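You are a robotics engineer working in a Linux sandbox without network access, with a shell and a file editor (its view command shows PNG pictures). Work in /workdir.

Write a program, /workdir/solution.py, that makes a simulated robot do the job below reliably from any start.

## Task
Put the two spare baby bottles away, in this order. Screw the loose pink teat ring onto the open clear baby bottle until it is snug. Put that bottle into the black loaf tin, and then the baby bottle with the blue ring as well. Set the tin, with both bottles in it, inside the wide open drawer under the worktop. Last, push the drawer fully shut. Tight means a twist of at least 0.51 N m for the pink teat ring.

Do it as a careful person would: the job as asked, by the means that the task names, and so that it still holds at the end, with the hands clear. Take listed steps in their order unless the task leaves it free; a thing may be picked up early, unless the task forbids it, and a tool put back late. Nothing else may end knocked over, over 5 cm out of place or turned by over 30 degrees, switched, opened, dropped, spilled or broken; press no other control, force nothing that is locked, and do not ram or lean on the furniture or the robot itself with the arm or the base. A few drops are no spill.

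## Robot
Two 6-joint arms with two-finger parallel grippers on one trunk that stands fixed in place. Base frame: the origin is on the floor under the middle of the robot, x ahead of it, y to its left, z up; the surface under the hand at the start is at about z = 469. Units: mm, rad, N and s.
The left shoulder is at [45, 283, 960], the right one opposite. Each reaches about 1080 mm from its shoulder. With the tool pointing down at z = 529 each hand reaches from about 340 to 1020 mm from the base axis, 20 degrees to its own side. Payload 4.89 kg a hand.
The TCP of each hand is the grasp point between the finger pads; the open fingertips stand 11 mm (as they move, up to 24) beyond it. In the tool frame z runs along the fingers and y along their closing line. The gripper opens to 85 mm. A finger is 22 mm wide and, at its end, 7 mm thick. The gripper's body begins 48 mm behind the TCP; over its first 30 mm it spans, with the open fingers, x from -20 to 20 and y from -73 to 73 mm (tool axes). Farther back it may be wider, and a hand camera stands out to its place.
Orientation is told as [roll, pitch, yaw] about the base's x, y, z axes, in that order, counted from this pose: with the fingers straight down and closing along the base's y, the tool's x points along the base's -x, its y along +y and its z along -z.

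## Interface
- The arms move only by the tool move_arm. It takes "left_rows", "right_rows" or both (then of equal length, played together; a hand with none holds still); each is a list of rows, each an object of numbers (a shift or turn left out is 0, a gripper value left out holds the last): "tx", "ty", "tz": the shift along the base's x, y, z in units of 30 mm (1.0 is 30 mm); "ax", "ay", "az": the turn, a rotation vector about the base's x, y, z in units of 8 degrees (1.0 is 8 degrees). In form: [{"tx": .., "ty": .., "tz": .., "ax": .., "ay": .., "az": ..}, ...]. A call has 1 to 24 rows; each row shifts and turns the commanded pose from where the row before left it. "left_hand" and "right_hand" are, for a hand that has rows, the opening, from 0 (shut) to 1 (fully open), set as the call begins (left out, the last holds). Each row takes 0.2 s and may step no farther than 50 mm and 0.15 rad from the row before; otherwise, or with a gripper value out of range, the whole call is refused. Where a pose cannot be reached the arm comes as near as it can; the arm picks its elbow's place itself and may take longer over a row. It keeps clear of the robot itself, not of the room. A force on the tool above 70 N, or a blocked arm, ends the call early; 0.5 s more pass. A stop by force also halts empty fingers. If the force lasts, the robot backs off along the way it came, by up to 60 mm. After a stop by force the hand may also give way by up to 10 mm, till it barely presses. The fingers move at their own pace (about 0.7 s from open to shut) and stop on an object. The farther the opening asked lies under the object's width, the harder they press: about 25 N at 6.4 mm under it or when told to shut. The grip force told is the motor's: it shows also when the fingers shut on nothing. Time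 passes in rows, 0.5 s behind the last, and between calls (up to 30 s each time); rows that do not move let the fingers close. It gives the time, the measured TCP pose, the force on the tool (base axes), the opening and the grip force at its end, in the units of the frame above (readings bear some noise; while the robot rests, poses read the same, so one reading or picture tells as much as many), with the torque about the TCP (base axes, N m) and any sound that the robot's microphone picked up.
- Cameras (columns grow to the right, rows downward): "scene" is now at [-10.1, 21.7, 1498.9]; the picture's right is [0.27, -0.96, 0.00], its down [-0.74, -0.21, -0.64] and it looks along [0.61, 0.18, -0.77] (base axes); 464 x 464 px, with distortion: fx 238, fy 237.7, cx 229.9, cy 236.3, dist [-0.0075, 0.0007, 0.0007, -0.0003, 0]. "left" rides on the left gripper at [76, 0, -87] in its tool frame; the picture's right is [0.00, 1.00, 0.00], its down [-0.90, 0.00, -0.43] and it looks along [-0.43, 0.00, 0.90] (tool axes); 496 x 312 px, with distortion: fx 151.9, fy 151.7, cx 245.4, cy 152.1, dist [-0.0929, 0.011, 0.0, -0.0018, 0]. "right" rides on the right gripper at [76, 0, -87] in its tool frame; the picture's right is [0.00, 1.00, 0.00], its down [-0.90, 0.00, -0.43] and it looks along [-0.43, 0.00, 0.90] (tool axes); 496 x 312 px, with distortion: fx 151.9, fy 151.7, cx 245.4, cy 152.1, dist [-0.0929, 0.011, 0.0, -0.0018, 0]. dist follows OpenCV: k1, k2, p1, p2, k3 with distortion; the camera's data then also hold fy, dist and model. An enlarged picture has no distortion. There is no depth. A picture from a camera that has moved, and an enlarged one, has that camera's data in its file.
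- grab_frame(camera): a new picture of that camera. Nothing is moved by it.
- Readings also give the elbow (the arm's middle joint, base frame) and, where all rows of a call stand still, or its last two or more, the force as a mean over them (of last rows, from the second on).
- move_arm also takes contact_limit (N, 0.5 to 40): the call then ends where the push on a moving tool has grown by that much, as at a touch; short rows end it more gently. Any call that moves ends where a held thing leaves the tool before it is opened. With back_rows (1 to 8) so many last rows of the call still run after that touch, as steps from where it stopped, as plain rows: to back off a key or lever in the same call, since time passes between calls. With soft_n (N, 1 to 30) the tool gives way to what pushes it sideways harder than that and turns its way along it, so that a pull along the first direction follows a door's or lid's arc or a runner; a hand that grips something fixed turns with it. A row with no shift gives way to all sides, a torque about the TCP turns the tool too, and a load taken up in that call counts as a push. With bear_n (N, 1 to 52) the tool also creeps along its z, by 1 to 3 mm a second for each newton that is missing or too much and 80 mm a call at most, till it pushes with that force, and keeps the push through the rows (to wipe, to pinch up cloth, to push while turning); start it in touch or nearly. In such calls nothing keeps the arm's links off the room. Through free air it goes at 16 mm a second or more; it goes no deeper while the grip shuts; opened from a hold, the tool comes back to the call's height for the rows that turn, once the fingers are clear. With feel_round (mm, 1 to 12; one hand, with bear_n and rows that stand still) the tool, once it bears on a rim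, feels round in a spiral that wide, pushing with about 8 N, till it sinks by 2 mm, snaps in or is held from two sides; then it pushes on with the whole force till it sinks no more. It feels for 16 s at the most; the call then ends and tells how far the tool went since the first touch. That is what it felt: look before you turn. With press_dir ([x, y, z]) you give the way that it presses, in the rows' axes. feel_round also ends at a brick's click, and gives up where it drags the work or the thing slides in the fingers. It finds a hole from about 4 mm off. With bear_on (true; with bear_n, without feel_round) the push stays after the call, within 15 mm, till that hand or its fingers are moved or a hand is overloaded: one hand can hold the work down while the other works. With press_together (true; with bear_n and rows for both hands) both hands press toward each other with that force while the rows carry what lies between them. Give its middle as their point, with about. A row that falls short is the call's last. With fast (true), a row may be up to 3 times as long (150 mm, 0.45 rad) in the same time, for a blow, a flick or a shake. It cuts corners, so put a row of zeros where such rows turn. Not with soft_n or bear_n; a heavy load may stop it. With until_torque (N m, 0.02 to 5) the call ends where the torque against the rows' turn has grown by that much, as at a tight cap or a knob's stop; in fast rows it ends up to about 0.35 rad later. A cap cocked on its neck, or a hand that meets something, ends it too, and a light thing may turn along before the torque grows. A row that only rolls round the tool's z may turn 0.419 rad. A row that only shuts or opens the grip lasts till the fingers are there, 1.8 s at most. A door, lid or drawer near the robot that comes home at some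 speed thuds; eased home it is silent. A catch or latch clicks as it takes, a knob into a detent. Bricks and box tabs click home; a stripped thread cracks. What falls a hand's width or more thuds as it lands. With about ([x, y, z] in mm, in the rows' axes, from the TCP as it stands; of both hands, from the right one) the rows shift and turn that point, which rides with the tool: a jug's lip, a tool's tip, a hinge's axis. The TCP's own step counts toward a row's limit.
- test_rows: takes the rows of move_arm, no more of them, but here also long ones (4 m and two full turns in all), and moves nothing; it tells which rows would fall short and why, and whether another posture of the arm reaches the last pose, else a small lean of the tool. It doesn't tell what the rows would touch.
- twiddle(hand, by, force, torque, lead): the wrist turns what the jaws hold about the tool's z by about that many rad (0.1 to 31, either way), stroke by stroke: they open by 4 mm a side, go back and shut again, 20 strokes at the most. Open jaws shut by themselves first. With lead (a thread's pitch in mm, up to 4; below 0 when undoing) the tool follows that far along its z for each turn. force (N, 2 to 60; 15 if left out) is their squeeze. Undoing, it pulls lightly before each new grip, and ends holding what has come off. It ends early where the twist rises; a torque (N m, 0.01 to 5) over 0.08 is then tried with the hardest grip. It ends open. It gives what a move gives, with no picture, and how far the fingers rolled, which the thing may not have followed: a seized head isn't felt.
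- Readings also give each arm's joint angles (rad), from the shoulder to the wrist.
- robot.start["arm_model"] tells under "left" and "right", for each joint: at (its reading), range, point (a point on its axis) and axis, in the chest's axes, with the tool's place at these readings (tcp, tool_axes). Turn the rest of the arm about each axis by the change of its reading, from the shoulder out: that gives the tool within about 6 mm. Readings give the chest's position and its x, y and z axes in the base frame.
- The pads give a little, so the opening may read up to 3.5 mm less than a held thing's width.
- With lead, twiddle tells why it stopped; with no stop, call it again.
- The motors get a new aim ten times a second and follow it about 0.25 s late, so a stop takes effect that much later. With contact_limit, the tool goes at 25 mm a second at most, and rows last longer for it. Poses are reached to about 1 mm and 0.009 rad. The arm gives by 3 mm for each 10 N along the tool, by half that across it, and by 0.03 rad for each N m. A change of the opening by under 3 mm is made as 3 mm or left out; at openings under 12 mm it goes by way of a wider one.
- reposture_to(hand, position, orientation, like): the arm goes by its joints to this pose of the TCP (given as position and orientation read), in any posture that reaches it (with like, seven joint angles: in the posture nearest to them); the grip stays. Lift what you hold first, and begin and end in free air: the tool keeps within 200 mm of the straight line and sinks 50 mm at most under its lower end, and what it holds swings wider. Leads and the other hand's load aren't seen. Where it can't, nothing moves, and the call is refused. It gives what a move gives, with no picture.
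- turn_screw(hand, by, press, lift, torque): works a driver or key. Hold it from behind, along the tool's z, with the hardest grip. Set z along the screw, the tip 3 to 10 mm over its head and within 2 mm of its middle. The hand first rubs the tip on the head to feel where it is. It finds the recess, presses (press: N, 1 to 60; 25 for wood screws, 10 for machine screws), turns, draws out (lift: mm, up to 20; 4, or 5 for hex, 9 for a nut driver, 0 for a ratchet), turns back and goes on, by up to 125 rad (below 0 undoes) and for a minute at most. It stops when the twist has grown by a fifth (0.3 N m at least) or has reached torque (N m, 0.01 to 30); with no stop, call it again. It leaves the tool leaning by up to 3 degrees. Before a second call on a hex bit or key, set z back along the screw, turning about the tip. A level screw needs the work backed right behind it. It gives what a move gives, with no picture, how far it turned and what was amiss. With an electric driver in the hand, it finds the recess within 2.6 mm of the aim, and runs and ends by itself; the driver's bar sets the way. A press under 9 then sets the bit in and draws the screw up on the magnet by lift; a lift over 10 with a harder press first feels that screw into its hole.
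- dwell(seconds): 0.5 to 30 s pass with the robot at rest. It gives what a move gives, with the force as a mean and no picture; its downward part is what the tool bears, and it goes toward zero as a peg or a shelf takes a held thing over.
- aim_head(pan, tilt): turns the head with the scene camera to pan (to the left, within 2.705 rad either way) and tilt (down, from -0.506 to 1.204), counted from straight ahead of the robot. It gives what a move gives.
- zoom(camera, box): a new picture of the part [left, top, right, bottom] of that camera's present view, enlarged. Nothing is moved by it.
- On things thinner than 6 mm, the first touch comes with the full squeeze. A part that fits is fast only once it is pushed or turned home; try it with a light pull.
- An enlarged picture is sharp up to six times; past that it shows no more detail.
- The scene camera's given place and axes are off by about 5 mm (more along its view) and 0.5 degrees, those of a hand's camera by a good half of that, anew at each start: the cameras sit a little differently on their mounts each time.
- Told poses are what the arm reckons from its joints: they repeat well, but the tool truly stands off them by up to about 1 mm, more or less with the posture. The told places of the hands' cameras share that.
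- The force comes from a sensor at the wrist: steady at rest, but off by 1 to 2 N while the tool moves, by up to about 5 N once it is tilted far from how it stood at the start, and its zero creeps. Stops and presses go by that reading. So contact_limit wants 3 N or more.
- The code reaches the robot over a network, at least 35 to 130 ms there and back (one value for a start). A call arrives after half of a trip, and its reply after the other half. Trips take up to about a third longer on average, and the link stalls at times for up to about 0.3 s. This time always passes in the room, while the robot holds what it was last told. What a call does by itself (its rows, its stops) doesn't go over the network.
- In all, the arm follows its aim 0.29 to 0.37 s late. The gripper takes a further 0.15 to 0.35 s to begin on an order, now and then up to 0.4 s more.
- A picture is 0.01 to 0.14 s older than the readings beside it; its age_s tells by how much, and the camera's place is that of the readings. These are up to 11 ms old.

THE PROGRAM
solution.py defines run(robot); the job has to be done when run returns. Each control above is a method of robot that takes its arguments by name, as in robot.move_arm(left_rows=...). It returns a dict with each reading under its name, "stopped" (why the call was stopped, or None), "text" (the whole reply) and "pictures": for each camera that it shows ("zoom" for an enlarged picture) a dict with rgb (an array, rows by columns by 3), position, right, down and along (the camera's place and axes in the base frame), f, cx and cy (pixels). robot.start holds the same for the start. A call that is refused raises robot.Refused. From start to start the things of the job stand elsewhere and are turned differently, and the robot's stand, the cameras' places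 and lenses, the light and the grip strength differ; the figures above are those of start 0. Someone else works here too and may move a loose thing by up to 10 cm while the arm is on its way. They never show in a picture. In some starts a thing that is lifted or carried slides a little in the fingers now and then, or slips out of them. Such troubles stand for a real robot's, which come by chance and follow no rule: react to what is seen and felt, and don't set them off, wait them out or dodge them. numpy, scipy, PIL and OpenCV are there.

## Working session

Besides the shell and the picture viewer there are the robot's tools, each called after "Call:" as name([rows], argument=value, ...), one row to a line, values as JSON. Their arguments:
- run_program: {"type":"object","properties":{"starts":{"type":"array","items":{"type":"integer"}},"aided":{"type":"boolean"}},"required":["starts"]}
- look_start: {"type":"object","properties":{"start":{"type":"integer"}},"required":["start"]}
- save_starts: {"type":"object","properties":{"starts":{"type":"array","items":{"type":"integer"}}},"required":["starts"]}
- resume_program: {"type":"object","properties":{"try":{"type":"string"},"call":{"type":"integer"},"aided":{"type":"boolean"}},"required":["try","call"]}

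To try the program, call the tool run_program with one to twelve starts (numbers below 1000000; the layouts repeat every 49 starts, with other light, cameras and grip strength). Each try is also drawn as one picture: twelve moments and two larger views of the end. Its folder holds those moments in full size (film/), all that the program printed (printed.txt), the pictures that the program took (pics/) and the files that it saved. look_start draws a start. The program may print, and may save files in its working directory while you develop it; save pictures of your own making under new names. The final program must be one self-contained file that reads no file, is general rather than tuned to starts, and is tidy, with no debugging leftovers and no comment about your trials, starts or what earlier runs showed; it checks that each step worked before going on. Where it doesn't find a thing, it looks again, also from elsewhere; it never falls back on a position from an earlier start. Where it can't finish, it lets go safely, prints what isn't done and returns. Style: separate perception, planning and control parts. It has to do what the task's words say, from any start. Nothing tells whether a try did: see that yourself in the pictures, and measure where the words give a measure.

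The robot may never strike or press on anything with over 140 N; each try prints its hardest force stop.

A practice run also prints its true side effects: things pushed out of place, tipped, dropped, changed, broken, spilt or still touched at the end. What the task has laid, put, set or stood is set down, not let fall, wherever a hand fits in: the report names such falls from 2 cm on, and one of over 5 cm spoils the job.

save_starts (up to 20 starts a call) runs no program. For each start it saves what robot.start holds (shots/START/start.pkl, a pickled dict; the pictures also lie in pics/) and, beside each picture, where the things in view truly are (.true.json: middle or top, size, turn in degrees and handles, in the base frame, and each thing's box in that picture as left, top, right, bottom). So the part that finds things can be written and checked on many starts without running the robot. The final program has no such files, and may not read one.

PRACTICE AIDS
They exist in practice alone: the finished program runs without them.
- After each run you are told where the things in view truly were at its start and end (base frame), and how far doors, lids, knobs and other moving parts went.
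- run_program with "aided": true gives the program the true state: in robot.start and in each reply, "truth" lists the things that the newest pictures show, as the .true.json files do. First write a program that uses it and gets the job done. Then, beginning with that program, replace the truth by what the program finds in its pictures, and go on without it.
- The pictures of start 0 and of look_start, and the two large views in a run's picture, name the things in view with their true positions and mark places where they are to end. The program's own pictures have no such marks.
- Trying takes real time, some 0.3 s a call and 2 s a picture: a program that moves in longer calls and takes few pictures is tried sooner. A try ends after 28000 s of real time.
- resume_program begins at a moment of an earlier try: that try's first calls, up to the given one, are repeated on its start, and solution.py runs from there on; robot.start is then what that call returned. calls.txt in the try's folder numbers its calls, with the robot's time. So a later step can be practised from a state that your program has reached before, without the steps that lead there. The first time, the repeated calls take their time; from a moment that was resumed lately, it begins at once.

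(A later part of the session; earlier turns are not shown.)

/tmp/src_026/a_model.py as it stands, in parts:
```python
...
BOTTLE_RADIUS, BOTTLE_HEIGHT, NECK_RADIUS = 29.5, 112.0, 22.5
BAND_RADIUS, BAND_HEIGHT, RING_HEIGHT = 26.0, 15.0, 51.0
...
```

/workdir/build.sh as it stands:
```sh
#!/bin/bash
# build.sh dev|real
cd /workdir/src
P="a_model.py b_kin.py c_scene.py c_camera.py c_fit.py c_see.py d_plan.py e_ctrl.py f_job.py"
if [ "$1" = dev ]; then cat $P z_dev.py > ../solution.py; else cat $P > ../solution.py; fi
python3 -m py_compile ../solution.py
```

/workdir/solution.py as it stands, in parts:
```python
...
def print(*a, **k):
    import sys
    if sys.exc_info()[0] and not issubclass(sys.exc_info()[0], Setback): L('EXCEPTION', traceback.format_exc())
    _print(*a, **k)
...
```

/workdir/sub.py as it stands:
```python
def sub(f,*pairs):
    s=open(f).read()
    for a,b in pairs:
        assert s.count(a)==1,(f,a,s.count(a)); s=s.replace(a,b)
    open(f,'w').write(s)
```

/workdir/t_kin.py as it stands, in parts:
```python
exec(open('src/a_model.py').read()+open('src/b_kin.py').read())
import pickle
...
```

```bash
cd /workdir && ./build.sh real && wc -l solution.py && sed -n 1,480p solution.py
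```

```text
2222 solution.py
"""Put two baby bottles away: screw the pink ring on, stand both bottles in the loaf tin,
set the tin in the open drawer and push the drawer shut.

Parts: known sizes, geometry, kinematics, perception, planning, control, the job.
Units are mm, rad, N and s; poses are 4 x 4 matrices in the base frame, often in batches.
"""
import copy
import functools
import math
from dataclasses import dataclass, field, replace

import cv2
import numpy as np
from scipy.spatial.transform import Rotation, Slerp

# ======================================================================================
# Known sizes
# ======================================================================================

# The fitted kitchen, in the room frame: the origin lies under the middle of the open
# drawer, u points into the cupboards and v to the left. Where it stands is found by sight.
WORKTOP_Z = 910.0
WORKTOP_EDGE_U, WORKTOP_MIDDLE_U = 146.0, 443.0
WALL_U, UPSTAND_Z = 740.0, 1014.0
FRONTS_U = 161.0
WALL_CUPBOARD_U, WALL_CUPBOARD_Z = 390.0, 1350.0
UPPER_HANDLE_U, UPPER_HANDLE_Z, UPPER_HANDLE_HALF = 124.0, 791.0, 262.0
DRAWER_FLOOR_Z = 469.0
DRAWER_TOP_Z, DRAWER_SIDE_Z = 710.0, 607.0
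DRAWER_HALF = 457.0
DRAWER_BACK_U = 210.0
PANEL_OUT_U, PANEL_IN_U, PANEL_HALF = -259.0, -241.0, 497.0
HANDLE_U, HANDLE_Z, HANDLE_HALF = -296.0, 568.0, 250.0
DRAWER_TRAVEL = FRONTS_U - PANEL_OUT_U

# The things. Heights count from a thing's foot.
BOTTLE_RADIUS, BOTTLE_HEIGHT, NECK_RADIUS = 29.5, 112.0, 22.5
BAND_RADIUS, BAND_HEIGHT, RING_HEIGHT = 26.0, 15.0, 51.0
RING_TIGHT_Z = 101.5           # foot of a ring that is screwed home
RING_SEATED_Z = 104.0          # foot of a ring that has dropped over the neck
TIN_HALF, TIN_FOOT_HALF, TIN_HEIGHT = (125.0, 65.0), (108.0, 48.0), 70.0
TIN_FLOOR_Z = 4.0
TIN_SLOT = 62.0                # the bottles stand this far from the tin's middle
WEIGHT_OF_TIN = 4.5

SNUG_TORQUE = 0.51

OPEN, RING, PINK, BLUE, TIN = "open bottle", "pink ring", "pink bottle", "blue bottle", "loaf tin"
HANDS = ("left", "right")


class Setback(Exception):
    """A step did not go as planned; it may be tried again after a new look."""
    weight = 1


class Lost(Setback):
    """A thing was not found from anywhere."""
    weight = 4


# ======================================================================================
# Geometry
# ======================================================================================

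UP = np.array([0.0, 0.0, 1.0])


def vec(x, y, z):
    return np.stack(np.broadcast_arrays(x, y, z), -1).astype(float)


def length(v):
    return np.sqrt(dot(v, v))


def unit(v):
    return v / np.maximum(length(v), 1e-9)[..., None]


def dot(a, b):
    return np.einsum("...i,...i->...", a, b)


def wrap(angle):
    return (angle + math.pi) % (2 * math.pi) - math.pi


def combinations(*axes):
    """Every combination of the given values, as one flat array for each axis."""
    return [a.ravel() for a in np.meshgrid(*axes, indexing="ij")]


def from_axes(position, x, z):
    position, x, z = np.broadcast_arrays(position, x, z)
    pose = np.zeros(position.shape[:-1] + (4, 4))
    pose[..., :3, :] = np.stack([x, np.cross(z, x), z, position], -1)
    pose[..., 3, 3] = 1.0
    return pose


def frame(position, yaw=0.0):
    """An upright frame."""
    return from_axes(position, vec(np.cos(yaw), np.sin(yaw), 0.0), UP)


def tool_frame(position, heading, pitch, side=1):
    """A tool pose with a level closing line; side 1 has the camera below, -1 above."""
    ahead = vec(np.cos(heading), np.sin(heading), 0.0)
    cos, sin = np.cos(pitch)[..., None], np.sin(pitch)[..., None]
    x = -(sin * ahead + cos * UP) * np.asarray(side)[..., None]
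    return from_axes(position, x, cos * ahead - sin * UP)


def origin(pose):
    return pose[..., :3, 3]


def yaw_of(pose):
    return np.arctan2(pose[..., 1, 0], pose[..., 0, 0])


def shifted(pose, shift):
    return frame(shift) @ pose


def backed(pose, distance):
    """The tool drawn back along its fingers."""
    return shifted(pose, -np.asarray(distance)[..., None] * pose[..., :3, 2])


def turned(pose, point, angle):
    """The pose turned about the vertical through a point."""
    return frame(point, angle) @ frame(-np.asarray(point)) @ pose


def placed(pose, points):
    """Points (..., K, 3) given in the pose's axes, in the outer frame."""
    return points @ np.swapaxes(pose[..., :3, :3], -1, -2) + origin(pose)[..., None, :]


def local(pose, points):
    """Points of the outer frame, in the axes of one pose."""
    return (points - origin(pose)) @ pose[:3, :3]


def turn_between(a, b):
    return Rotation.from_matrix(b[..., :3, :3] @ np.swapaxes(a[..., :3, :3], -1, -2)).as_rotvec()


def straight(a, b, count):
    """Evenly spaced poses from a to b, both included."""
    share = np.linspace(0.0, 1.0, count)[:, None]
    poses = frame(origin(a) + share * (origin(b) - origin(a)))
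    poses[:, :3, :3] = Rotation.from_rotvec(share * turn_between(a, b)).as_matrix() @ a[:3, :3]
    return poses


# ======================================================================================
# Kinematics
# ======================================================================================

FULL_OPENING = 85.0
CAMERA_IN_TOOL = np.array([76.0, 0.0, -87.0])
CAMERA_TILT = math.radians(25.5)
REAL_JOINTS = [0, 1, 3, 4, 5, 6]


def tip_length(opening):
    """How far the fingertips stand beyond the TCP."""
    return float(np.interp(opening, [25, 52, 68, 85], [24, 20.5, 17, 11]))


def gripper_spheres(opening):
    """Spheres [x, y, z, radius] in tool axes: the wrist end with the camera, and the hand."""
    half, tip = opening / 2, tip_length(opening)
    wrist = [(0, 0, -135, 40), (0, 0, -108, 38), (-38, 0, -105, 20), (82, 0, -99, 19), (54, 0, -112, 12)]
    hand = [(0, side * y, z, radius) for side in (1, -1) for y, z, radius in (
        (15, -72, 24), (57, -70, 16), (half / 2 + 37, -47, 16), (half / 2 + 16, -45, 17),
        (half + 16, tip - 38, 14), (half + 4, tip - 26, 11), (half + 3, tip - 10, 10))]
    return np.array(wrist, float), np.array(hand, float)


class Arm:
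    """One arm in its elbow-up posture, with link lengths read from the robot's own model."""

    def __init__(self, model, chest):
        point, axis = np.array(model["point"]), np.array(model["axis"])
        self.base = point[0] + chest
        self.sense = float(np.sign(axis[0][2]))
        across = self.sense * axis[1]
        self.upper_offset = (point[1] - point[0]) @ across
        self.fore_offset = (point[4] - point[0]) @ across
        self.wrist_offset = (point[5] - point[0]) @ across
        self.upper, self.fore = (length(np.cross(point[b] - point[a], across)) for a, b in ((1, 3), (3, 4)))
        self.wrist = abs((point[6] - point[5]) @ axis[5])
        self.tool = abs((np.array(model["tcp"]) - point[5]) @ axis[6])
        self.low, self.high = np.array(model["range"])[REAL_JOINTS].T
        # Keep away from the stretched elbow and the straight wrist.
        self.low[2], self.low[4], self.high[4] = 0.12, 0.3, math.pi - 0.3

    def _plane(self, swing):
        return vec(np.cos(swing), np.sin(swing), 0.0), vec(-np.sin(swing), np.cos(swing), 0.0)

    def solve(self, pose):
        """Joint angles for tool poses; NaN where a pose is out of reach."""
        x, z = pose[..., :3, 0], pose[..., :3, 2]
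        centre = origin(pose) - self.tool * z - self.base
        with np.errstate(invalid="ignore"):
            swing = np.arctan2(centre[..., 1], centre[..., 0]) - self.sense * np.arcsin(
                self.wrist_offset / length(centre[..., :2]))
            out, across = self._plane(swing)
            link = unit(np.cross(z, across))
            knuckle = centre - self.wrist * link
            far, high = dot(knuckle, out), knuckle[..., 2]
            elbow = np.arccos((far ** 2 + high ** 2 - self.upper ** 2 - self.fore ** 2) / (2 * self.upper * self.fore))
        shoulder = np.arctan2(far, high) - np.arctan2(self.fore * np.sin(elbow), self.upper + self.fore * np.cos(elbow))
        bend = shoulder + elbow - np.arctan2(-link[..., 2], dot(link, out))
        middle = (self.low[3] + self.high[3]) / 2
        side = np.arccos(np.clip(self.sense * dot(z, across), -1, 1))
        roll = self.sense * np.arctan2(dot(np.cross(x, link), z), -dot(link, x))
        return np.stack([self.sense * wrap(swing), shoulder, elbow, middle + wrap(bend - middle), side, roll], -1)

    def _chain(self, joints):
        q = [joints[..., k, None] for k in range(6)]
        out, across = self._plane(self.sense * joints[..., 0])
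        inward = self.sense * across
        elbow = self.base + self.upper * (np.sin(q[1]) * out + np.cos(q[1]) * UP)
        knuckle = elbow + self.fore * (np.sin(q[1] + q[2]) * out + np.cos(q[1] + q[2]) * UP)
        droop = q[1] + q[2] - q[3]
        link = np.cos(droop) * out - np.sin(droop) * UP
        z = np.cos(q[4]) * inward + np.sin(q[4]) * np.cross(across, link)
        x = -np.cos(q[5]) * link - self.sense * np.sin(q[5]) * np.cross(z, link)
        tcp = knuckle + self.wrist_offset * inward + self.wrist * link + self.tool * z
        return from_axes(tcp, x, z), inward, elbow, knuckle, link

    def pose(self, joints):
        return self._chain(joints)[0]

    def leeway(self, joints):
        """Distance to the nearest joint limit, a hundredth of a radian counting as a millimetre."""
        room = np.minimum(joints - self.low, self.high - joints).min(-1)
        return np.nan_to_num(100.0 * room, nan=-999.0)

    def links(self, joints):
        """The tool pose, and centres and radii of spheres that cover the arm, the wrist last."""
        pose, inward, elbow, knuckle, link = self._chain(joints)
        z = pose[..., :3, 2]
        upper, fore, wrist = (offset * inward for offset in (self.upper_offset, self.fore_offset, self.wrist_offset))
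        centre = knuckle + wrist + self.wrist * link
        rods = ((self.base + upper, elbow + upper, 7, 60), (elbow + upper / 2, elbow, 2, 62),
                (elbow + fore, knuckle + fore, 9, 46), (knuckle - 10 * inward, knuckle + wrist / 2, 2, 46),
                (knuckle + wrist - 15 * link, centre - 45 * link, 2, 46), (centre - 15 * z, centre + 70 * z, 3, 45))
        centres = [a + share * (b - a) for a, b, count, _ in rods for share in np.linspace(0, 1, count)]
        return pose, np.stack(centres, -2), np.repeat([rod[3] for rod in rods], [rod[2] for rod in rods])

    def spheres(self, joints, opening):
        """Centres and radii of spheres that cover the arm and its gripper."""
        pose, centres, radii = self.links(joints)
        gripper = np.vstack(gripper_spheres(opening))
        return np.concatenate([centres, placed(pose, gripper[:, :3])], -2), np.r_[radii, gripper[:, 3]]


# ======================================================================================
# Perception
# ======================================================================================

def thing_spheres(name):
    """Spheres [x, y, z, radius] that cover a thing, in its own frame."""
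    if name == TIN:
        x, y = np.array(TIN_HALF) - 8
        rim = [(a, b, 63, 8) for a in np.linspace(-x, x, 7) for b in (-y, y)]
        rim += [(a, b, 63, 8) for a in (-x, x) for b in (-y / 3, y / 3)]
        return np.array(rim + [(a, b, 27, 30) for a in np.linspace(-85, 85, 5) for b in (-25, 25)], float)
    body = [(28, 31), (50, 30), (75, 30), (89, 24)]
    stack = {OPEN: body, RING: [(18, 27), (41, 10)]}.get(name, body + [(108, 26), (141, 12)])
    return np.array([(0, 0, z, radius) for z, radius in stack], float)


def moved_spheres(pose, spheres):
    return np.c_[placed(pose, spheres[:, :3]), spheres[:, 3]]


class Clutter:
    """Whatever else stands on the worktop, as a map of heights in the room frame."""

    CELL, STOREY, TALLEST = 5.0, 10.0, 400.0
    CORNER = np.array([WORKTOP_EDGE_U - 200, -1500.0])
    SHAPE = (160, 520)

    def __init__(self, room, heights):
        self.room, self.heights = room, heights
        levels = np.arange(0.0, self.TALLEST + 200, self.STOREY, dtype=np.float32)
        self.gaps = np.full(self.SHAPE + levels.shape, 1000.0, np.float32)
        for height in np.unique(heights[heights > 0]):
            beside = cv2.distanceTransform(np.uint8(heights < height), cv2.DIST_L2, 5) * self.CELL
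            np.minimum(self.gaps, np.hypot(beside[..., None], np.maximum(levels - np.float32(height), 0)), out=self.gaps)

    @classmethod
    def cells(cls):
        """The cells' places on the worktop."""
        u, v = np.indices(cls.SHAPE) * cls.CELL + cls.CORNER[:, None, None]
        return vec(u, v, WORKTOP_Z)

    @classmethod
    def cell_of(cls, places):
        return tuple(np.moveaxis(np.clip(np.rint((places - cls.CORNER) / cls.CELL), 0, np.array(cls.SHAPE) - 1).astype(int), -1, 0))

    def distance(self, points):
        high = points[..., 2] - WORKTOP_Z
        level = np.clip(np.rint(high / self.STOREY), 0, self.gaps.shape[2] - 1).astype(int)
        return np.hypot(self.gaps[self.cell_of(local(self.room, points)[..., :2]) + (level,)], np.minimum(high, 0))


@dataclass
class Scene:
    """What is known of the room."""
    room: np.ndarray
    clutter: Clutter = None
    things: dict = field(default_factory=dict)     # the pose of each thing's foot
    held: dict = field(default_factory=dict)       # what each hand grips
    doubted: set = field(default_factory=set)      # things that were not where they should be
    pushed: float = 0.0                            # how far the drawer has gone in

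    def over_tin(self, pose):
        if TIN not in self.things:
            return False
        return bool((np.abs(local(self.things[TIN], origin(pose))[:2]) < TIN_HALF).all())

    def in_tin(self, name):
        return name in self.things and self.over_tin(self.things[name])

    def in_drawer(self, name):
        return name in self.things and self.things[name][2, 3] < DRAWER_TOP_Z

    def contents(self, name):
        """The things that ride in the named one."""
        return [other for other in (PINK, BLUE) if name == TIN and self.in_tin(other)]

    def with_contents(self, name):
        return [name] + self.contents(name)

    def loose(self):
        """The things that no hand has hold of."""
        held = [part for name in self.held.values() for part in self.with_contents(name)]
        return [name for name in self.things if name not in held]

    def move(self, name, pose):
        """Give a thing a new pose; what rides in it goes along."""
        change = pose @ np.linalg.inv(self.things[name])
        self.things.update({part: change @ self.things[part] for part in self.with_contents(name)})

    def spheres(self, besides=()):
        """Spheres that cover the things."""
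        return np.vstack([np.zeros((0, 4))] + [moved_spheres(pose, thing_spheres(name))
                                               for name, pose in self.things.items() if name not in besides])


class Picture:
    """One picture with its camera's pose (x right, y down, z along the view) and lens."""

    def __init__(self, camera, data, mount, blockers):
        self.camera, self.rgb, self.blockers = camera, np.asarray(data["rgb"]), blockers
        self.told = from_axes(np.array(data["position"]), unit(np.array(data["right"])), unit(np.array(data["along"])))
        self.pose = self.told @ mount
        self.focal = np.array([data["f"], data.get("fy", data["f"])], float)
        self.centre = np.array([data["cx"], data["cy"]], float)
        self.dist = np.zeros(5) if data.get("dist") is None else np.array(data["dist"], float)
        self.size = np.array(self.rgb.shape[1::-1])
        self._tones = {}

    def project(self, points):
        """Pixels (column, row) of points; NaN for points that are not before the lens."""
        seen = local(self.pose, points)
        with np.errstate(invalid="ignore", divide="ignore"):
            flat = seen[..., :2] / seen[..., 2:]
        squared = dot(flat, flat)
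        flat = np.where(((seen[..., 2] > 5) & (squared < 9))[..., None], flat, np.nan)
        if self.dist.any():
            k1, k2, p1, p2, _ = self.dist
            x, y = flat[..., 0], flat[..., 1]
            flat = (flat * (1 + k1 * squared + k2 * squared ** 2)[..., None]
                    + np.stack([2 * p1 * x * y + p2 * (squared + 2 * x * x), p1 * (squared + 2 * y * y) + 2 * p2 * x * y], -1))
        return self.centre + self.focal * flat

    def rays(self, pixels):
        """Unit directions of the lines of sight through pixels."""
        lens = np.array([[self.focal[0], 0, self.centre[0]], [0, self.focal[1], self.centre[1]], [0, 0, 1]])
        flat = cv2.undistortPointsIter(np.reshape(pixels, (-1, 1, 2)).astype(float), lens, self.dist, None, None,
                                       (cv2.TERM_CRITERIA_COUNT, 20, 0)).reshape(np.shape(pixels))
        return unit(vec(flat[..., 0], flat[..., 1], 1.0)) @ self.pose[:3, :3].T

    def scale_at(self, point):
        """Pixels to a millimetre at a point."""
        return self.focal[0] / max(local(self.pose, point)[2], 30.0)

    def tone(self, weights, blur):
        """A weighted sum of the colours' logarithms; its differences do not depend on light or colour cast."""
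        key = (weights, round(blur, 1))
        if key not in self._tones:
            smooth = cv2.GaussianBlur(self.rgb.astype(np.float32), (0, 0), key[1])
            self._tones[key] = np.log(smooth + 10.0) @ np.float32(weights)
        return self._tones[key]

    def depths(self, spheres):
        """For every fourth pixel, how far the view is free of the spheres."""
        rays = self.rays(np.stack(np.meshgrid(*(np.arange(0, n + 4, 4) for n in self.size)), -1))
        toward, radii = spheres[:, :3] - origin(self.pose), spheres[:, 3] * 1.2
        ahead = rays @ toward.T
        hit = (dot(toward, toward) - ahead ** 2 < radii ** 2) & (ahead > 0) & (length(toward) > radii + 12)
        return np.where(hit, ahead, np.inf).min(-1, initial=np.inf)

    def free_depths(self):
        return self.depths(self.blockers)

    def hidden_by(self, spheres):
        """The same picture with other spheres standing in the way."""
        twin = copy.copy(self)
        twin.blockers, twin.free_depths = spheres, self.depths(spheres)
        return twin

    def shows(self, points, pixels):
        """Which of the points, given with their pixels, lie in the picture and are not hidden."""
        inside = ((pixels > 1) & (pixels < self.size - 2)).all(-1)
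        cell = np.where(inside[..., None], pixels / 4 + 0.5, 0).astype(int)
        return inside & (self.free_depths[cell[..., 1], cell[..., 0]] > length(points - origin(self.pose)))


class Cameras:
    """Takes pictures, and keeps what has been learnt of how the cameras sit on their mounts."""

    def __init__(self, body):
        self.body = body
        self.mounts = {camera: np.eye(4) for camera in ("scene",) + HANDS}
        self.first = [self._picture(camera, data) for camera, data in body.robot.start["pictures"].items()]
        self.plain = {picture.camera: picture for picture in self.first}
        self.in_tool = {hand: np.linalg.inv(body.pose(hand)) @ self.plain[hand].told for hand in HANDS}

    def _picture(self, camera, data):
        return Picture(camera, data, self.mounts[camera], np.vstack([self.body.spheres(hand) for hand in HANDS]))

    def remount(self, camera, mount):
        self.mounts[camera] = mount
        for picture in self.first:
            picture.pose = picture.told @ self.mounts[picture.camera]

    def whole(self, camera):
        self.plain[camera] = self._picture(camera, self.body.call("grab_frame", camera=camera)["pictures"][camera])
        return self.plain[camera]

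    def aim_head(self, target):
        """Turn the head toward a point and take a whole picture."""
        sight = target - origin(self.plain["scene"].pose)
        tilt = math.atan2(-sight[2], length(sight[:2]))
        self.body.call("aim_head", pan=math.atan2(sight[1], sight[0]), tilt=float(np.clip(tilt, -0.5, 1.2)))
        return self.whole("scene")

    def close_up(self, camera, points):
        """An enlarged picture of the part of a camera's view that holds the points, or None."""
        view = copy.copy(self.plain[camera])
        if camera in HANDS:
            view.told = self.body.pose(camera) @ self.in_tool[camera]
        view.pose = view.told @ self.mounts[camera]
        pixels = view.project(points)
        pixels = np.clip(pixels[np.isfinite(pixels[:, 0])], 0, view.size)
        if len(pixels) == 0 or np.ptp(pixels, axis=0).min() < 3:
            return None
        half = view.size / 2 * np.clip((np.ptp(pixels, axis=0) / view.size).max(), 1 / 6, 0.8)
        middle = np.clip((pixels.min(0) + pixels.max(0)) / 2, half, view.size - 1 - half)
        reply = self.body.call("zoom", camera=camera, box=[int(edge) for edge in np.r_[middle - half, middle + half]])
        return self._picture(camera, reply["pictures"]["zoom"])


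# Tones: weights of red, green and blue. Patterns: weights of the left, the middle and the right of an edge.
LIGHT, PINKISH, BLUISH, MILKY = (1 / 3, 1 / 3, 1 / 3), (1.0, -2.0, 1.0), (-1.0, 0.0, 1.0), (-0.7, 0.3, 1.4)
STEP, DROP, DARK_LINE, BRIGHT_LINE = (1, 0, -1), (-1, 0, 1), (1, -2, 1), (-1, 2, -1)


@dataclass
```

```bash
cd /workdir && cat > /tmp/unused.py <<'E'
import ast,re,sys
s=open('solution.py').read(); t=ast.parse(s)
names=[]
for n in ast.walk(t):
    if isinstance(n,(ast.FunctionDef,ast.ClassDef)): names.append(n.name)
for n in t.body:
    if isinstance(n,ast.Assign):
        for x in n.targets:
            for y in ast.walk(x):
                if isinstance(y,ast.Name): names.append(y.id)
    if isinstance(n,(ast.Import,ast.ImportFrom)):
        for a in n.names: names.append((a.asname or a.name).split('.')[0])
for n in sorted(set(names)):
    if len(re.findall(r'\b'+n+r'\b',s))<2: print('unused',n)
# unused locals
for f in ast.walk(t):
    if isinstance(f,ast.FunctionDef):
        st={x.id for x in ast.walk(f) if isinstance(x,ast.Name) and isinstance(x.ctx,ast.Store)}
        ld={x.id for x in ast.walk(f) if isinstance(x,ast.Name) and isinstance(x.ctx,ast.Load)}
        ar={a.arg for a in f.args.args}
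        u=(st|ar)-ld-{'_','self'}
        if u: print(f.name,u)
print(max(len(l) for l in s.splitlines()))
E
python3 /tmp/unused.py; python3 -m pyflakes solution.py 2>&1 | head
```

```text
unused BOTTLE_RADIUS
unused RING_HEIGHT
148
python3.13: No module named pyflakes
```

```bash
cd /workdir && python3 - <<'E'
from sub import sub
sub('src/a_model.py',("BOTTLE_RADIUS, BOTTLE_HEIGHT, NECK_RADIUS = 29.5, 112.0, 22.5","BOTTLE_HEIGHT, NECK_RADIUS = 112.0, 22.5"),("BAND_RADIUS, BAND_HEIGHT, RING_HEIGHT = 26.0, 15.0, 51.0","BAND_RADIUS, BAND_HEIGHT = 26.0, 15.0"))
E
grep -n "BOTTLE_RADIUS\|RING_HEIGHT" src/[a-f]_*.py src/z_dev.py fake.py; ./build.sh real; sed -n 480,1030p solution.py
```

```text
@dataclass
class Edge:
    """A line (N, K, 3) that N trial poses would show, and the contrast that is expected across it.

    A line with a weight below zero is one that they would not show: a strong contrast there counts against them.
    """
    points: np.ndarray
    tone: tuple
    pattern: tuple
    usual: float               # the contrast that counts half
    weight: float = 1.0
    either_way: bool = False


def evidence(picture, edges, reach):
    """For each trial pose, how well its edges match the picture (up to 1) and what share of them is in view."""
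    match = seen = whole = 0.0
    for edge in edges:
        pixels = picture.project(edge.points).astype(np.float32)
        steps, middles = np.diff(pixels, axis=1), (pixels[:, 1:] + pixels[:, :-1]) / 2
        points = (edge.points[:, 1:] + edge.points[:, :-1]) / 2
        shown = picture.shows(points, middles)
        left = np.nan_to_num(steps[..., ::-1] * np.float32([reach, -reach]) / (length(steps)[..., None] + 1e-6))
        tone, middles = picture.tone(edge.tone, 0.5 * reach), np.nan_to_num(middles)
        contrast = sum(weight * cv2.remap(tone, middles + side * left, None, cv2.INTER_LINEAR, borderMode=cv2.BORDER_REPLICATE)
                       for side, weight in zip((1, 0, -1), edge.pattern) if weight)
        contrast = np.abs(contrast) if edge.either_way else contrast
        spans = edge.weight * length(np.cross(np.diff(edge.points, axis=1), unit(points - origin(picture.pose))))
        if edge.weight > 0:
            match += (spans * shown * contrast / (np.abs(contrast) + edge.usual)).sum(1)
            seen += (spans * shown).sum(1)
            whole += spans.sum(1)
        else:
            match += (spans * shown * contrast ** 2 / (contrast ** 2 + edge.usual ** 2)).sum(1)
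    return match / whole, seen / whole


def refine(score, start, spread, rounds=6, count=160):
    """Values near the start that score best, found by drawing ever closer round the best of each round."""
    random, middle, shape = np.random.default_rng(0), np.asarray(start, float), np.diag(np.square(spread))
    for _ in range(rounds):
        trials = random.multivariate_normal(middle, shape, count)
        trials[0] = middle
        best = trials[np.argsort(-score(trials))[:count // 10]]
        middle, shape = best.mean(0), 0.1 * shape + 1.2 * np.cov(best.T)
    return middle


def peaks(score, trials, apart, count):
    """The trials that score best, no two of them closer than given in every value."""
    values = np.concatenate([score(trials[start:start + 2000]) for start in range(0, len(trials), 2000)])
    best = []
    while len(best) < count and np.isfinite(values).any():
        best.append(trials[np.argmax(values)])
        values[(np.abs(trials - best[-1]) < apart).all(1)] = -np.inf
    return best


def poses_at(values, z):
    """Upright frames from rows of x, y and perhaps yaw."""
    values = np.asarray(values)
    return frame(vec(values[..., 0], values[..., 1], z), values[..., 2] if values.shape[-1] > 2 else 0.0)


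# ---- the room

def mirrored(*lines):
    """Lines on the left half of the drawer, and their twins on the right half."""
    return list(lines) + [((b[0], -b[1], b[2]), (a[0], -a[1], a[2]), *rest) for a, b, *rest in lines]


# From, to, pattern, usual contrast, weight. A step is lighter on the left of its way.
ROOM_LINES = mirrored(
    ((WALL_U, 0, UPSTAND_Z), (WALL_U, 800, UPSTAND_Z), STEP, 0.4, 0.6),
    ((WORKTOP_EDGE_U, 0, WORKTOP_Z - 1), (WORKTOP_EDGE_U, 700, WORKTOP_Z - 1), STEP, 0.1, 0.5),
    ((FRONTS_U, PANEL_HALF, DRAWER_TOP_Z + 3), (FRONTS_U, 0, DRAWER_TOP_Z + 3), STEP, 0.2, 1.0),
    ((FRONTS_U, PANEL_HALF + 3, DRAWER_TOP_Z + 15), (FRONTS_U, PANEL_HALF + 3, 850), DARK_LINE, 0.1, 2.0),
    ((UPPER_HANDLE_U, 0, UPPER_HANDLE_Z), (UPPER_HANDLE_U, UPPER_HANDLE_HALF, UPPER_HANDLE_Z), DARK_LINE, 0.3, 1.5),
    ((UPPER_HANDLE_U, 224, UPPER_HANDLE_Z), (FRONTS_U, 224, UPPER_HANDLE_Z), DARK_LINE, 0.3, 4.0),
    ((PANEL_IN_U, 0, DRAWER_TOP_Z), (PANEL_IN_U, PANEL_HALF, DRAWER_TOP_Z), STEP, 0.15, 1.0),
    ((PANEL_IN_U, PANEL_HALF - 3, DRAWER_TOP_Z), (PANEL_OUT_U, PANEL_HALF - 3, DRAWER_TOP_Z), STEP, 0.15, 6.0),
    ((PANEL_OUT_U, PANEL_HALF, DRAWER_TOP_Z), (PANEL_OUT_U, 0, DRAWER_TOP_Z), STEP, 0.15, 1.0),
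    ((PANEL_IN_U, DRAWER_HALF, DRAWER_SIDE_Z), (UPPER_HANDLE_U, DRAWER_HALF, DRAWER_SIDE_Z), STEP, 0.15, 1.0),
)


def room_match(picture, rooms, reach):
    """How well the kitchen's lines fit a picture, for each of the trial room frames."""
    edges = [Edge(placed(rooms, np.linspace(a, b, 2 + int(math.dist(a, b) / (30 * reach)))), LIGHT, *rest) for a, b, *rest in ROOM_LINES]
    return evidence(picture, edges, reach)[0]


def mounts_at(values):
    mounts = frame(values[..., :3])
    mounts[..., :3, :3] = Rotation.from_rotvec(values[..., 3:]).as_matrix()
    return mounts


def find_mount(picture, room):
    """The small shift and turn of the head's camera on its mount with which its picture fits the room."""
    spread = np.array([5.0, 5.0, 8.0, 0.009, 0.009, 0.009])

    def score(reach):
        return lambda values: (room_match(picture, picture.pose @ np.linalg.inv(picture.told @ mounts_at(values)) @ room, reach)
                               - 0.002 * dot(values / spread, values / spread))

    return mounts_at(refine(score(1.4), refine(score(2.5), np.zeros(6), spread * 1.5, 5, 300), spread * 0.5, 8, 300))


def find_room(pictures):
    """The room frame that fits the whole pictures best, and how well; the hands' cameras have the last word."""
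    def score(reach, chosen=pictures):
        return lambda values: np.mean([room_match(picture, poses_at(values, 0.0), reach) for picture in chosen], 0)

    ahead, aside, yaw = combinations(np.arange(380.0, 800.0, 20.0), np.arange(-500.0, 501.0, 50.0), np.radians(np.arange(-66, 67, 3.0)))
    trials = np.c_[ahead * np.cos(yaw) - aside * np.sin(yaw), ahead * np.sin(yaw) + aside * np.cos(yaw), yaw]
    found = np.array([refine(score(2.5), peak, (25, 25, 0.03)) for peak in peaks(score(4.0), trials, (60, 60, 0.1), 4)])
    best = found[np.argmax(score(2.5)(found))]
    exact = score(1.6, [picture for picture in pictures if picture.camera in HANDS])
    best = refine(exact, best, (8, 8, 0.008))
    return poses_at(best, 0.0), exact(best[None])[0]


# ---- the fingers

# The edges of an open finger's pad in tool axes: from, to, weight.
PAD_LINES = (((-10, 43, -28.2), (-10, 43, 5.4), 1.0), ((-7, 43, 8.4), (9, 43, 8.4), 1.5), ((12, 48.8, 3.4), (12, 48.8, -28.2), 0.5),
             ((12, 43, 3.4), (12, 43, -28.2), 1.0), ((12, 43.3, -28.2), (12, 48.5, -28.2), 3.0))
PAD_CORNERS = np.array([line[:2] for line in PAD_LINES]).reshape(-1, 3)


def find_hand_mount(picture, tool):
    """The shift of a hand's camera on its mount with which the open finger pads fit its picture."""
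    picture = picture.hidden_by(np.zeros((0, 4)))
    lines = [(np.linspace(a, b, 2 + int(math.dist(a, b) / 3)) * [1, side, 1], weight) for a, b, weight in PAD_LINES for side in (1, -1)]

    def score(reach):
        return lambda shifts: evidence(picture, [Edge(placed(tool @ frame(-shifts), line), LIGHT, STEP, 0.2, weight, either_way=True)
                                                 for line, weight in lines], reach)[0]

    trials = np.column_stack(combinations(np.arange(-8.0, 11.0), np.arange(-7.0, 8.0), np.arange(-12.0, 10.0, 1.5)))
    found = np.array([refine(score(1.5), peak, (0.8, 0.8, 1.2), 4, 100) for peak in peaks(score(2.5), trials, 2.5, 4)])
    shift = refine(score(1.0), found[np.argmax(score(1.5)(found))], (0.4, 0.4, 0.6), 4)
    return frame(picture.told[:3, :3].T @ tool[:3, :3] @ shift)


# ---- the things

BOTTLE_PROFILE = np.array([(26.2, 0), (28.7, 5), (28.7, 86), (NECK_RADIUS, 101), (NECK_RADIUS, BOTTLE_HEIGHT)])
BAND_PROFILE = np.array([(BAND_RADIUS, 0), (BAND_RADIUS, BAND_HEIGHT - 2), (BAND_RADIUS - 2, BAND_HEIGHT)])
HALO_PROFILE = np.array([(42.0, 0), (42.0, 60), (42.0, 118)])
TEAT_RADIUS = 17.0


def round_points(feet, eye, radius, height, angle):
    """Points (N, K, 3) on upright round things; the angle counts from the side that faces the eye."""
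    angle = angle + np.arctan2(*(eye - feet).T[1::-1])[:, None]
    return feet[:, None] + vec(radius * np.cos(angle), radius * np.sin(angle), height)


def circle(feet, eye, radius, height, spacing, half_angle=math.pi):
    return round_points(feet, eye, radius, height, np.linspace(-half_angle, half_angle, 3 + int(2 * half_angle * radius / spacing)))


def round_outline(feet, eye, profile, spacing):
    """The outline of a turned shape as the eye sees it, with the inside on its left."""
    (radius, height), sight = profile.T, eye - feet
    slope = np.diff(radius) / np.diff(height)
    grazing = np.arccos(np.clip((radius[:-1] + slope * (sight[:, 2:] - height[:-1])) / length(sight[:, :2])[:, None], -1, 1))
    angle = np.repeat(np.c_[np.zeros(len(feet)), grazing, math.pi * (sight[:, 2] > height[-1])], 2, axis=1)[:, 1:-1]
    radius, height = np.repeat(radius, 2), np.repeat(height, 2)
    spans = np.hypot(np.diff(height), radius[1:] * np.diff(angle).mean(0))
    marks = np.interp(np.linspace(0, spans.sum(), 2 + int(spans.sum() / spacing)), np.r_[0, np.cumsum(spans)], np.arange(len(radius)))
    blend = np.maximum(1 - np.abs(np.r_[marks, marks[-2::-1]] - np.arange(len(radius))[:, None]), 0)
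    side = np.r_[np.ones(len(marks)), -np.ones(len(marks) - 1)]
    return round_points(feet, eye, radius @ blend, height @ blend, side * (angle @ blend))


def tin_outline(poses, eye, spacing, inset=None):
    """The tin's outline as the eye sees it, or the line so far in from its rim; the inside is on the left."""
    corners = []
    eyes = np.einsum("nji,nj->ni", poses[:, :3, :3], eye - origin(poses))
    for quarter in range(4):
        out, on = frame(np.zeros(3), quarter * math.pi / 2)[:3, :2].T
        (rim, rim_half), (foot, foot_half) = (np.roll(half, quarter) - (inset or 1.5) for half in (TIN_HALF, TIN_FOOT_HALF))
        facing = (eyes @ out - foot > eyes[:, 2] * (rim - foot) / TIN_HEIGHT)[:, None] & (inset is None)
        for share in np.linspace(-1, 1, 2 + int(2 * rim_half / spacing)):
            corners.append(np.where(facing, foot * out + share * (foot_half - 8) * on, rim * out + share * (rim_half - 10) * on + TIN_HEIGHT * UP))
    return placed(poses, np.stack(corners + corners[:1], 1))


def edges_of(name, poses, eye, spacing):
    """The edges that a thing shows to the eye at each of the poses; the faint ones only at a fine spacing."""
    feet = origin(poses)
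    if name == TIN:
        return [Edge(tin_outline(poses, eye, 2.5 * spacing, inset), LIGHT, DROP, 0.25, weight)
                for inset, weight in ((None, 0.5), (1.5, 1.0), (9.5, 0.6))[:3 if spacing < 15 else 1]]
    if name == OPEN:
        outline, rim = round_outline(feet, eye, BOTTLE_PROFILE, spacing), circle(feet, eye, NECK_RADIUS - 0.5, BOTTLE_HEIGHT, spacing)
        if spacing < 5:
            return [Edge(outline, MILKY, STEP, 0.06, either_way=True), Edge(rim, LIGHT, BRIGHT_LINE, 0.05, 2.0 if spacing < 3 else 0.5)]
        return [Edge(outline, BLUISH, STEP, 0.02, 0.55), Edge(outline, PINKISH, STEP, 0.015, 0.25), Edge(outline, LIGHT, STEP, 0.05, 0.2)]
    feet, tone = feet + (name != RING) * RING_TIGHT_Z * UP, BLUISH if name == BLUE else PINKISH
    return [Edge(round_outline(feet, eye, BAND_PROFILE, spacing), tone, STEP, 0.2),
            Edge(circle(feet, eye, TEAT_RADIUS, BAND_HEIGHT, spacing, 1.7), tone, DROP, 0.2)]


# How well a thing's edges may fit where it is not.
CHANCE_QUALITY = {TIN: 0.2, OPEN: 0.08, RING: 0.15, PINK: 0.15, BLUE: 0.15}


@dataclass
class Match:
    """Where a thing fits some pictures best."""
    pose: np.ndarray
    quality: float = 0.0       # how well its edges fit
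    seen: float = 0.0          # how many pictures' worth of it is in view
    proof: float = 0.0         # by how much the fit beats chance, summed over the pictures


def locate(name, pictures, places, z, expected=None):
    """The best fit of an upright thing at height z, near one of the trial places (x, y) or (x, y, yaw).

    Where the pictures leave a doubt, the place that was expected wins. With none expected, the faint
    open bottle has to stand free of coloured edges.
    """
    middle = np.r_[places[:, :2].mean(0), z + 60]

    def edges(poses, eye, spacing, free):
        halo = [Edge(round_outline(origin(poses), eye, HALO_PROFILE, spacing), BLUISH, STEP, 0.06, -1.1)] if free else []
        return edges_of(name, poses, eye, spacing) + halo

    def judge(values, reach, spacing, free=False):
        poses = poses_at(values, z)
        return np.sum([evidence(picture, edges(poses, origin(picture.pose), spacing, free), max(1.4, reach * picture.scale_at(middle)))
                       for picture in pictures], 0)

    def surprise(values):
        return 0.0 if expected is None else 0.06 - 0.06 / (1 + (length(values[:, :2] - expected[:2]) / 15) ** 2)

    def score(reach, spacing):
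        free = name == OPEN and expected is None and spacing > 5
        return lambda values: np.array([1.0, -CHANCE_QUALITY[name]]) @ judge(values, reach, spacing, free) - surprise(values)

    size = np.array([1.0, 1.0, 0.007])[:places.shape[1]]
    rough = peaks(score(8.0, 20.0) if name == TIN else score(5.0, 13.0), places, 25 * size, 4)
    rough += [] if expected is None else [expected]
    found = np.array([refine(score(3.0, 8.0), place, 5 * size, 3, 100) for place in rough])
    found = np.where([[length(places[:, :2] - place[:2]).min() < 12] for place in found], found, rough)
    best = found[np.argmax(score(2.5, 6.0)(found))]
    exact = refine(score(1.0, 4.0), refine(score(1.5, 4.0), best, 6 * size, 4, 200), 1.5 * size, 3, 100)
    both = np.array([best, exact])
    match, seen = judge(both, 2.5, 6.0)
    return Match(poses_at(exact, z), (match / np.maximum(seen, 0.3)).max(), seen[1], score(2.5, 6.0)(both).max())


def pinpoint(name, pictures, foot):
    """A bottle's foot and the quality of the fit, from pictures taken all round it by one camera.

    That camera's own error turns with it, so it is fitted along with the foot and drops out.
    """
    def score(reach, spacing):
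        def of(values):
            total = 0.0
            for picture in pictures:
                right = unit(picture.pose[:3, 0] * [1, 1, 0])
                feet = vec(values[:, 0], values[:, 1], foot[2]) + values[:, 2:] @ [right, np.cross(UP, right)]
                total += evidence(picture, edges_of(name, frame(feet), origin(picture.pose), spacing), reach * picture.scale_at(foot + 100 * UP))[0]
            return total / len(pictures) - 0.004 * dot(values[:, 2:], values[:, 2:])
        return of

    trials = np.column_stack(combinations(foot[0] + np.arange(-12, 13), foot[1] + np.arange(-12, 13), 0, 0))
    found = np.array([refine(score(1.0, 2.5), peak, (1.2,) * 4, 5, 200) for peak in peaks(score(1.6, 2.9), trials, 3, 3)])
    best = refine(score(0.7, 1.5), found[np.argmax(score(0.7, 1.5)(found))], (0.4,) * 4, 4, 120)
    return vec(best[0], best[1], foot[2]), score(0.7, 1.5)(best[None])[0]


def ring_in_hand(picture, foot):
    """Where the foot of a gripped ring lies at the expected height, and how far it has slid below that."""
    picture = picture.hidden_by(np.zeros((0, 4)))

    def score(reach, spacing):
        return lambda feet: evidence(picture, edges_of(RING, frame(feet), origin(picture.pose), spacing), reach * picture.scale_at(foot))[0]

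    level, free = (refine(score(1.0, 2.0), refine(score(3.0, 4.0), foot, (3, 3, 5 * rise), 6, 250), (1, 1, rise), 5, 200) for rise in (0, 1))
    return level, foot[2] - free[2]


# ---- the clutter

def disc(radius):
    return cv2.getStructuringElement(cv2.MORPH_ELLIPSE, (2 * round(radius / Clutter.CELL) + 1,) * 2)


def unusual(values, shown):
    """Values on the clutter map's cells, less the smooth trend that most of the shown ones follow."""
    u, v = np.indices(Clutter.SHAPE) / 100.0
    terms = np.stack([np.ones_like(u), u, v, u * u, u * v, v * v], -1)
    known, given = terms[shown][::5], values[shown][::5]
    off = given - np.median(given)
    for _ in range(6):
        usual = np.abs(off) < 2.5 * np.median(np.abs(off))
        trend = np.linalg.lstsq(known[usual], given[usual], rcond=None)[0]
        off = given - known @ trend
    return np.where(shown, values - terms @ trend, 0).astype(np.float32)


def filled(mask):
    """The mask with each of its larger patches filled out to its convex hull."""
    result = mask.astype(np.uint8)
    for outline in cv2.findContours(cv2.morphologyEx(result, cv2.MORPH_CLOSE, disc(15)), cv2.RETR_EXTERNAL, cv2.CHAIN_APPROX_SIMPLE)[0]:
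        cv2.fillConvexPoly(result, cv2.convexHull(outline), 1)
    return result


def worktop_view(picture, scene):
    """Three masks of the clutter map's cells: seen bare, seen covered by something strange, covered by a known thing."""
    cells = Clutter.cells()
    points = placed(scene.room, cells)
    pixels = picture.project(points).astype(np.float32)
    in_view = picture.shows(points, pixels) & (np.abs(cells[..., 0] - WORKTOP_MIDDLE_U) < 285)
    shown = in_view & picture.hidden_by(scene.spheres() + [0, 0, 0, 5]).shows(points, pixels)
    if shown.sum() < 500:
        return np.zeros((3,) + Clutter.SHAPE, bool)
    light, blue, pink = (unusual(cv2.remap(picture.tone(tone, blur), np.nan_to_num(pixels), None, cv2.INTER_LINEAR), shown)
                         for tone, blur in ((LIGHT, 0.5), (BLUISH, 2.0), (PINKISH, 2.0)))
    odd = (cv2.morphologyEx(light, cv2.MORPH_BLACKHAT, disc(10)) > 0.14) | (light < -0.65) | (np.abs(blue) > 0.06) | (np.abs(pink) > 0.25)
    strange = filled(odd & (cv2.erode(np.uint8(shown), disc(15)) > 0))
    strange = cv2.dilate(strange, disc(5 if picture.camera in HANDS else 10)) > 0
    return shown & ~strange & ~odd, shown & strange, cv2.dilate(np.uint8(in_view & ~shown), disc(15)) > 0


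def map_clutter(close, distant, scene):
    """How high something strange may stand at each cell: up to where a camera saw bare worktop past it.

    Distant pictures blur thin things away, so they cannot overrule the close ones.
    """
    cells = Clutter.cells()[..., :2]
    bare, strange, covered = np.stack([worktop_view(picture, scene) for picture in close + distant], 1)
    bare[len(close):] &= ~strange[:len(close)].any(0)
    eyes = [local(scene.room, origin(picture.pose)) - WORKTOP_Z * UP for picture in close + distant]

    def free_at(height):
        return np.any([seen[Clutter.cell_of(eye[:2] + (cells - eye[:2]) * eye[2] / (eye[2] - height))] & (eye[2] > height + 60)
                       for eye, seen in zip(eyes, bare)], 0)

    apart = np.ones(Clutter.SHAPE, bool)
    for x, y, _, radius in moved_spheres(np.linalg.inv(scene.room), scene.spheres()):
        apart &= length(cells - [x, y]) > radius + 15
    unseen = ~covered.any(0) & (cells[..., 0] > WORKTOP_EDGE_U + 150) & (cells[..., 0] < WALL_U - 20)
    standing = cv2.morphologyEx(np.uint8(apart & ~bare.any(0) & (strange.any(0) | unseen)), cv2.MORPH_OPEN, disc(15))
    overhanging = apart & (cv2.dilate(standing, disc(25)) > 0) & ~free_at(50.0)
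    taken = cv2.morphologyEx(standing | overhanging, cv2.MORPH_OPEN, disc(5)) > 0
    heights = np.where(taken, Clutter.TALLEST, 0.0)
    for height in np.arange(Clutter.TALLEST - 40, 90, -30):
        heights[taken & (cv2.erode(np.uint8(free_at(height)), disc(5)) > 0)] = height
    return Clutter(scene.room, heights)


# ---- keeping track

LEAST_QUALITY = {TIN: 0.28, OPEN: 0.16, RING: 0.33, PINK: 0.33, BLUE: 0.33}
SURE_QUALITY = 0.42
LEAST_PROOF, SURE_PROOF = 0.22, 0.45
LEAST_SEEN = 0.35              # a thing of which less is in view cannot be judged
LEAST_SLOPE = 0.24             # nor can one that is seen along a flatter line
SEEN_TWICE = 1.25
NEARBY, FAR_MOVE = 22.0, 120.0


def trial_places(name, points, yaws):
    """Rows of x and y, for the tin with each of the yaws."""
    if name != TIN:
        return points[:, :2]
    index, yaw = combinations(np.arange(len(points)), yaws)
    return np.c_[points[index, :2], yaw]


class Eyes:
    """Finds the room and the things, and keeps the scene up to date."""

    def __init__(self, body):
        self.body, self.cameras = body, Cameras(body)
        for hand in HANDS:
            pads = placed(body.pose(hand), np.vstack([PAD_CORNERS * [1, side, 1] for side in (1.15, -1.15)]))
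            self.cameras.remount(hand, find_hand_mount(self.cameras.close_up(hand, pads), body.pose(hand)))
        self.scene = Scene(self.find_kitchen())
        self.cameras.remount("scene", find_mount(self.cameras.plain["scene"], self.scene.room))
        self.along = {}        # how far along the worktop things were seen for sure
        self.glance()

    def find_kitchen(self):
        """The room frame; where the first pictures do not show it, the head looks about."""
        pictures = list(self.cameras.first)
        for aside in (0.0, 500.0, -500.0, None):
            room, quality = find_room(pictures)
            if quality > 0.16:
                return room
            if aside is not None:
                pictures.append(self.cameras.aim_head(vec(600.0, aside, DRAWER_TOP_Z)))
        raise Setback("the open drawer is not in sight")

    def around(self, name, margin):
        """Points that stand so far out round a thing."""
        spheres = moved_spheres(self.scene.things[name], thing_spheres(name))
        out = np.vstack([np.eye(3), -np.eye(3)])
        return (spheres[:, None, :3] + (spheres[:, 3:, None] + [margin, margin, min(margin, 20)]) * out).reshape(-1, 3)

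    def among_others(self, name, picture):
        """The picture with the other things standing in the way of the named one."""
        return picture.hidden_by(np.vstack([picture.blockers, self.scene.spheres(besides=[name])]))

    def vacant(self, name, points):
        """Those of the points where the thing would not stand inside another."""
        for other, pose in self.scene.things.items():
            if other != name and TIN not in (name, other) and other in self.scene.loose():
                points = points[length((points - origin(pose))[:, :2]) > 48]
            elif other == TIN and name == OPEN:
                points = points[(np.abs(local(pose, points)[:, :2]) > TIN_HALF).any(1)]
        return points

    # ---- things whose places are not known

    def glance(self):
        """Get a first idea of the worktop without moving an arm."""
        whole, enlarged = self.overview()
        self.search([TIN, BLUE, RING, OPEN], [enlarged] + [self.cameras.plain[hand] for hand in HANDS])
        self.scene.clutter = map_clutter([enlarged], self.cameras.first + [whole], self.scene)
        self.scene.doubted.update(self.scene.things)

    def overview(self):
        """Turn the head to the worktop: its whole picture and an enlarged one."""
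        room, middle = self.scene.room, self.middle()
        whole = self.cameras.aim_head(placed(room, vec([330.0], middle, WORKTOP_Z))[0])
        corners = vec(*combinations((WORKTOP_EDGE_U, WALL_U - 40), (middle - 550, middle + 450), (WORKTOP_Z, WORKTOP_Z + 160)))
        return whole, self.cameras.close_up("scene", placed(room, corners))

    def floors(self, name, drawer_too):
        """The places where a thing is looked for: points on the worktop, and perhaps in the drawer."""
        room, step = self.scene.room, 12.0 if name == TIN else 7.0
        points = placed(room, vec(*combinations(np.arange(WORKTOP_EDGE_U + 20, WALL_U - 25, step), np.arange(-1400.0, 1400.0, step)), WORKTOP_Z))
        yield points[np.min([length(points - arm.base) for arm in self.body.arms.values()], 0) < 1150]
        if drawer_too:
            yield placed(room, vec(*combinations(np.arange(PANEL_IN_U + 30, FRONTS_U, step), np.arange(-400.0, 400.0, step)), DRAWER_FLOOR_Z))

    def search(self, names, pictures, drawer_too=False):
        """Find the named things anywhere that the pictures show; returns whether each is borne out by more than one."""
        scene, borne_out = self.scene, []
        for name in names:
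            scene.things.pop(name, None)
        for name in names:
            views = [self.among_others(name, picture) for picture in pictures]
            found = [locate(name, views, trial_places(name, self.vacant(name, points), np.radians(np.arange(0, 180, 9.0))), points[0, 2])
                     for points in self.floors(name, drawer_too)]
            best = max(found, key=lambda match: match.proof)
            if best.quality > LEAST_QUALITY[name] and best.proof > LEAST_PROOF:
                in_tin = name != TIN and scene.over_tin(best.pose)
                scene.things[name] = shifted(best.pose, in_tin * TIN_FLOOR_Z * UP)
                borne_out.append(best.seen > SEEN_TWICE and best.proof > SURE_PROOF)
                if (borne_out[-1] or name == TIN) and best.quality > SURE_QUALITY and name != OPEN:
                    self.along[name] = local(scene.room, origin(best.pose))[1]
        return sum(borne_out) == len(names)

    def middle(self):
        """Where along the worktop to look: among the things that were seen for sure, else before the robot."""
        along = list(self.along.values()) or [local(self.scene.room, np.zeros(3))[1]]
        return (min(along) + max(along)) / 2

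    # ---- things whose places are known

    def match(self, name, picture, reach):
        """The best fit of a thing within reach of where it is thought to be."""
        pose, step = self.scene.things[name], (10.0 if name == TIN else 6.0)
        sight = origin(picture.pose) - origin(pose) - (name == TIN) * TIN_HEIGHT * UP
        if sight[2] < LEAST_SLOPE * length(sight[:2]):
            return Match(pose)
        shifts = vec(*combinations(*[step * np.arange(-(reach // step), reach // step + 1)] * 2), 0.0)
        points = np.vstack([origin(pose), self.vacant(name, origin(pose) + shifts[length(shifts) <= reach])])
        yaws = yaw_of(pose) + 0.12 * np.array([0, -1, 1, -2, 2, -3, 3, -4, 4])[:9 if reach > NEARBY else 3]
        places = trial_places(name, points, yaws)
        match = locate(name, [picture], places, pose[2, 3], places[0])
        return match if name == TIN else replace(match, pose=frame(origin(match.pose), yaw_of(pose)))

    def notice_moves(self, picture):
        """Follow each loose thing that the picture shows to have left its place for another."""
        for name in sorted(self.scene.loose(), key=lambda name: name != TIN) if picture else ():
            view = self.among_others(name, picture)
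            here = self.match(name, view, NEARBY)
            if here.seen < LEAST_SEEN:
                continue
            there = self.match(name, view, FAR_MOVE)
            clear = there.seen > LEAST_SEEN and there.quality > max(LEAST_QUALITY[name] + 0.1, here.quality + 0.08)
            best = there if clear else here
            if best.quality > LEAST_QUALITY[name] + 0.1 and length(origin(best.pose) - origin(self.scene.things[name])) > NEARBY:
                self.scene.move(name, best.pose)

    def watch(self):
        """See with the head's camera whether anything has been moved."""
        if names := [name for name in self.scene.loose() if not self.scene.in_drawer(name)]:
            self.notice_moves(self.cameras.close_up("scene", np.vstack([self.around(name, FAR_MOVE) for name in names])))

    def glimpse(self, name, hand):
        """See with a hand's camera whether a thing, or what stands round it, has been moved."""
        self.notice_moves(self.cameras.close_up(hand, self.around(name, FAR_MOVE)))

    def inspect(self, name, hand):
        """Take a close look at a thing, and at what stands round it."""
        self.glimpse(name, hand)
        if picture := self.cameras.close_up(hand, self.around(name, 30.0)):
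            match = self.match(name, self.among_others(name, picture), NEARBY)
            if match.seen > LEAST_SEEN and match.quality < LEAST_QUALITY[name]:
                self.scene.doubted.add(name)
                raise Setback(f"the {name} is not to be seen at its place")
            if match.seen > LEAST_SEEN:
                self.scene.things[name] = match.pose

    def sight(self, name, hand):
        """An enlarged picture of a thing right under the hand."""
        if (picture := self.cameras.close_up(hand, self.around(name, 14.0))) is None:
            raise Setback(f"the {name} is out of the camera's view")
        return picture

    def pinpoint(self, name, pictures):
        """The exact foot of a bottle, from pictures taken all round it."""
        foot, quality = pinpoint(name, pictures, origin(self.scene.things[name]))
        if quality < 0.2:
            self.scene.doubted.add(name)
            raise Setback(f"the top of the {name} is not to be made out")
        self.scene.things[name] = frame(foot)
        return foot

    def ring_offset(self, hand):
        """How far the gripped ring sits off the tool's axis."""
        foot, slid = ring_in_hand(self.sight(RING, hand), origin(self.scene.things[RING]))
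        offset = (foot - origin(self.body.pose(hand))) * [1, 1, 0]
        if not -5.5 < slid < 1.0 or length(offset) > 5:
            raise Setback("the ring has slid in the fingers")
        return offset


# ======================================================================================
# Planning
# ======================================================================================

ENOUGH_ROOM = 35.0             # more clearance than this earns nothing
LEAST_ROOM = 4.0
CLUTTER_SLACKS = (0.0, 15.0)
TRAVEL_ROOMS = (24.0, 12.0, 6.0)
STANDOFF = 75.0                # last straight stretch to a grip
HOVER_Z = 1112.0               # from here the hand clears everything that may have been moved
HOVER_STYLES = ((55, 0, 0), (55, 14, 40), (0, 0, 25), (0, 28, 70))     # least pitch, lean, pull toward the base
```

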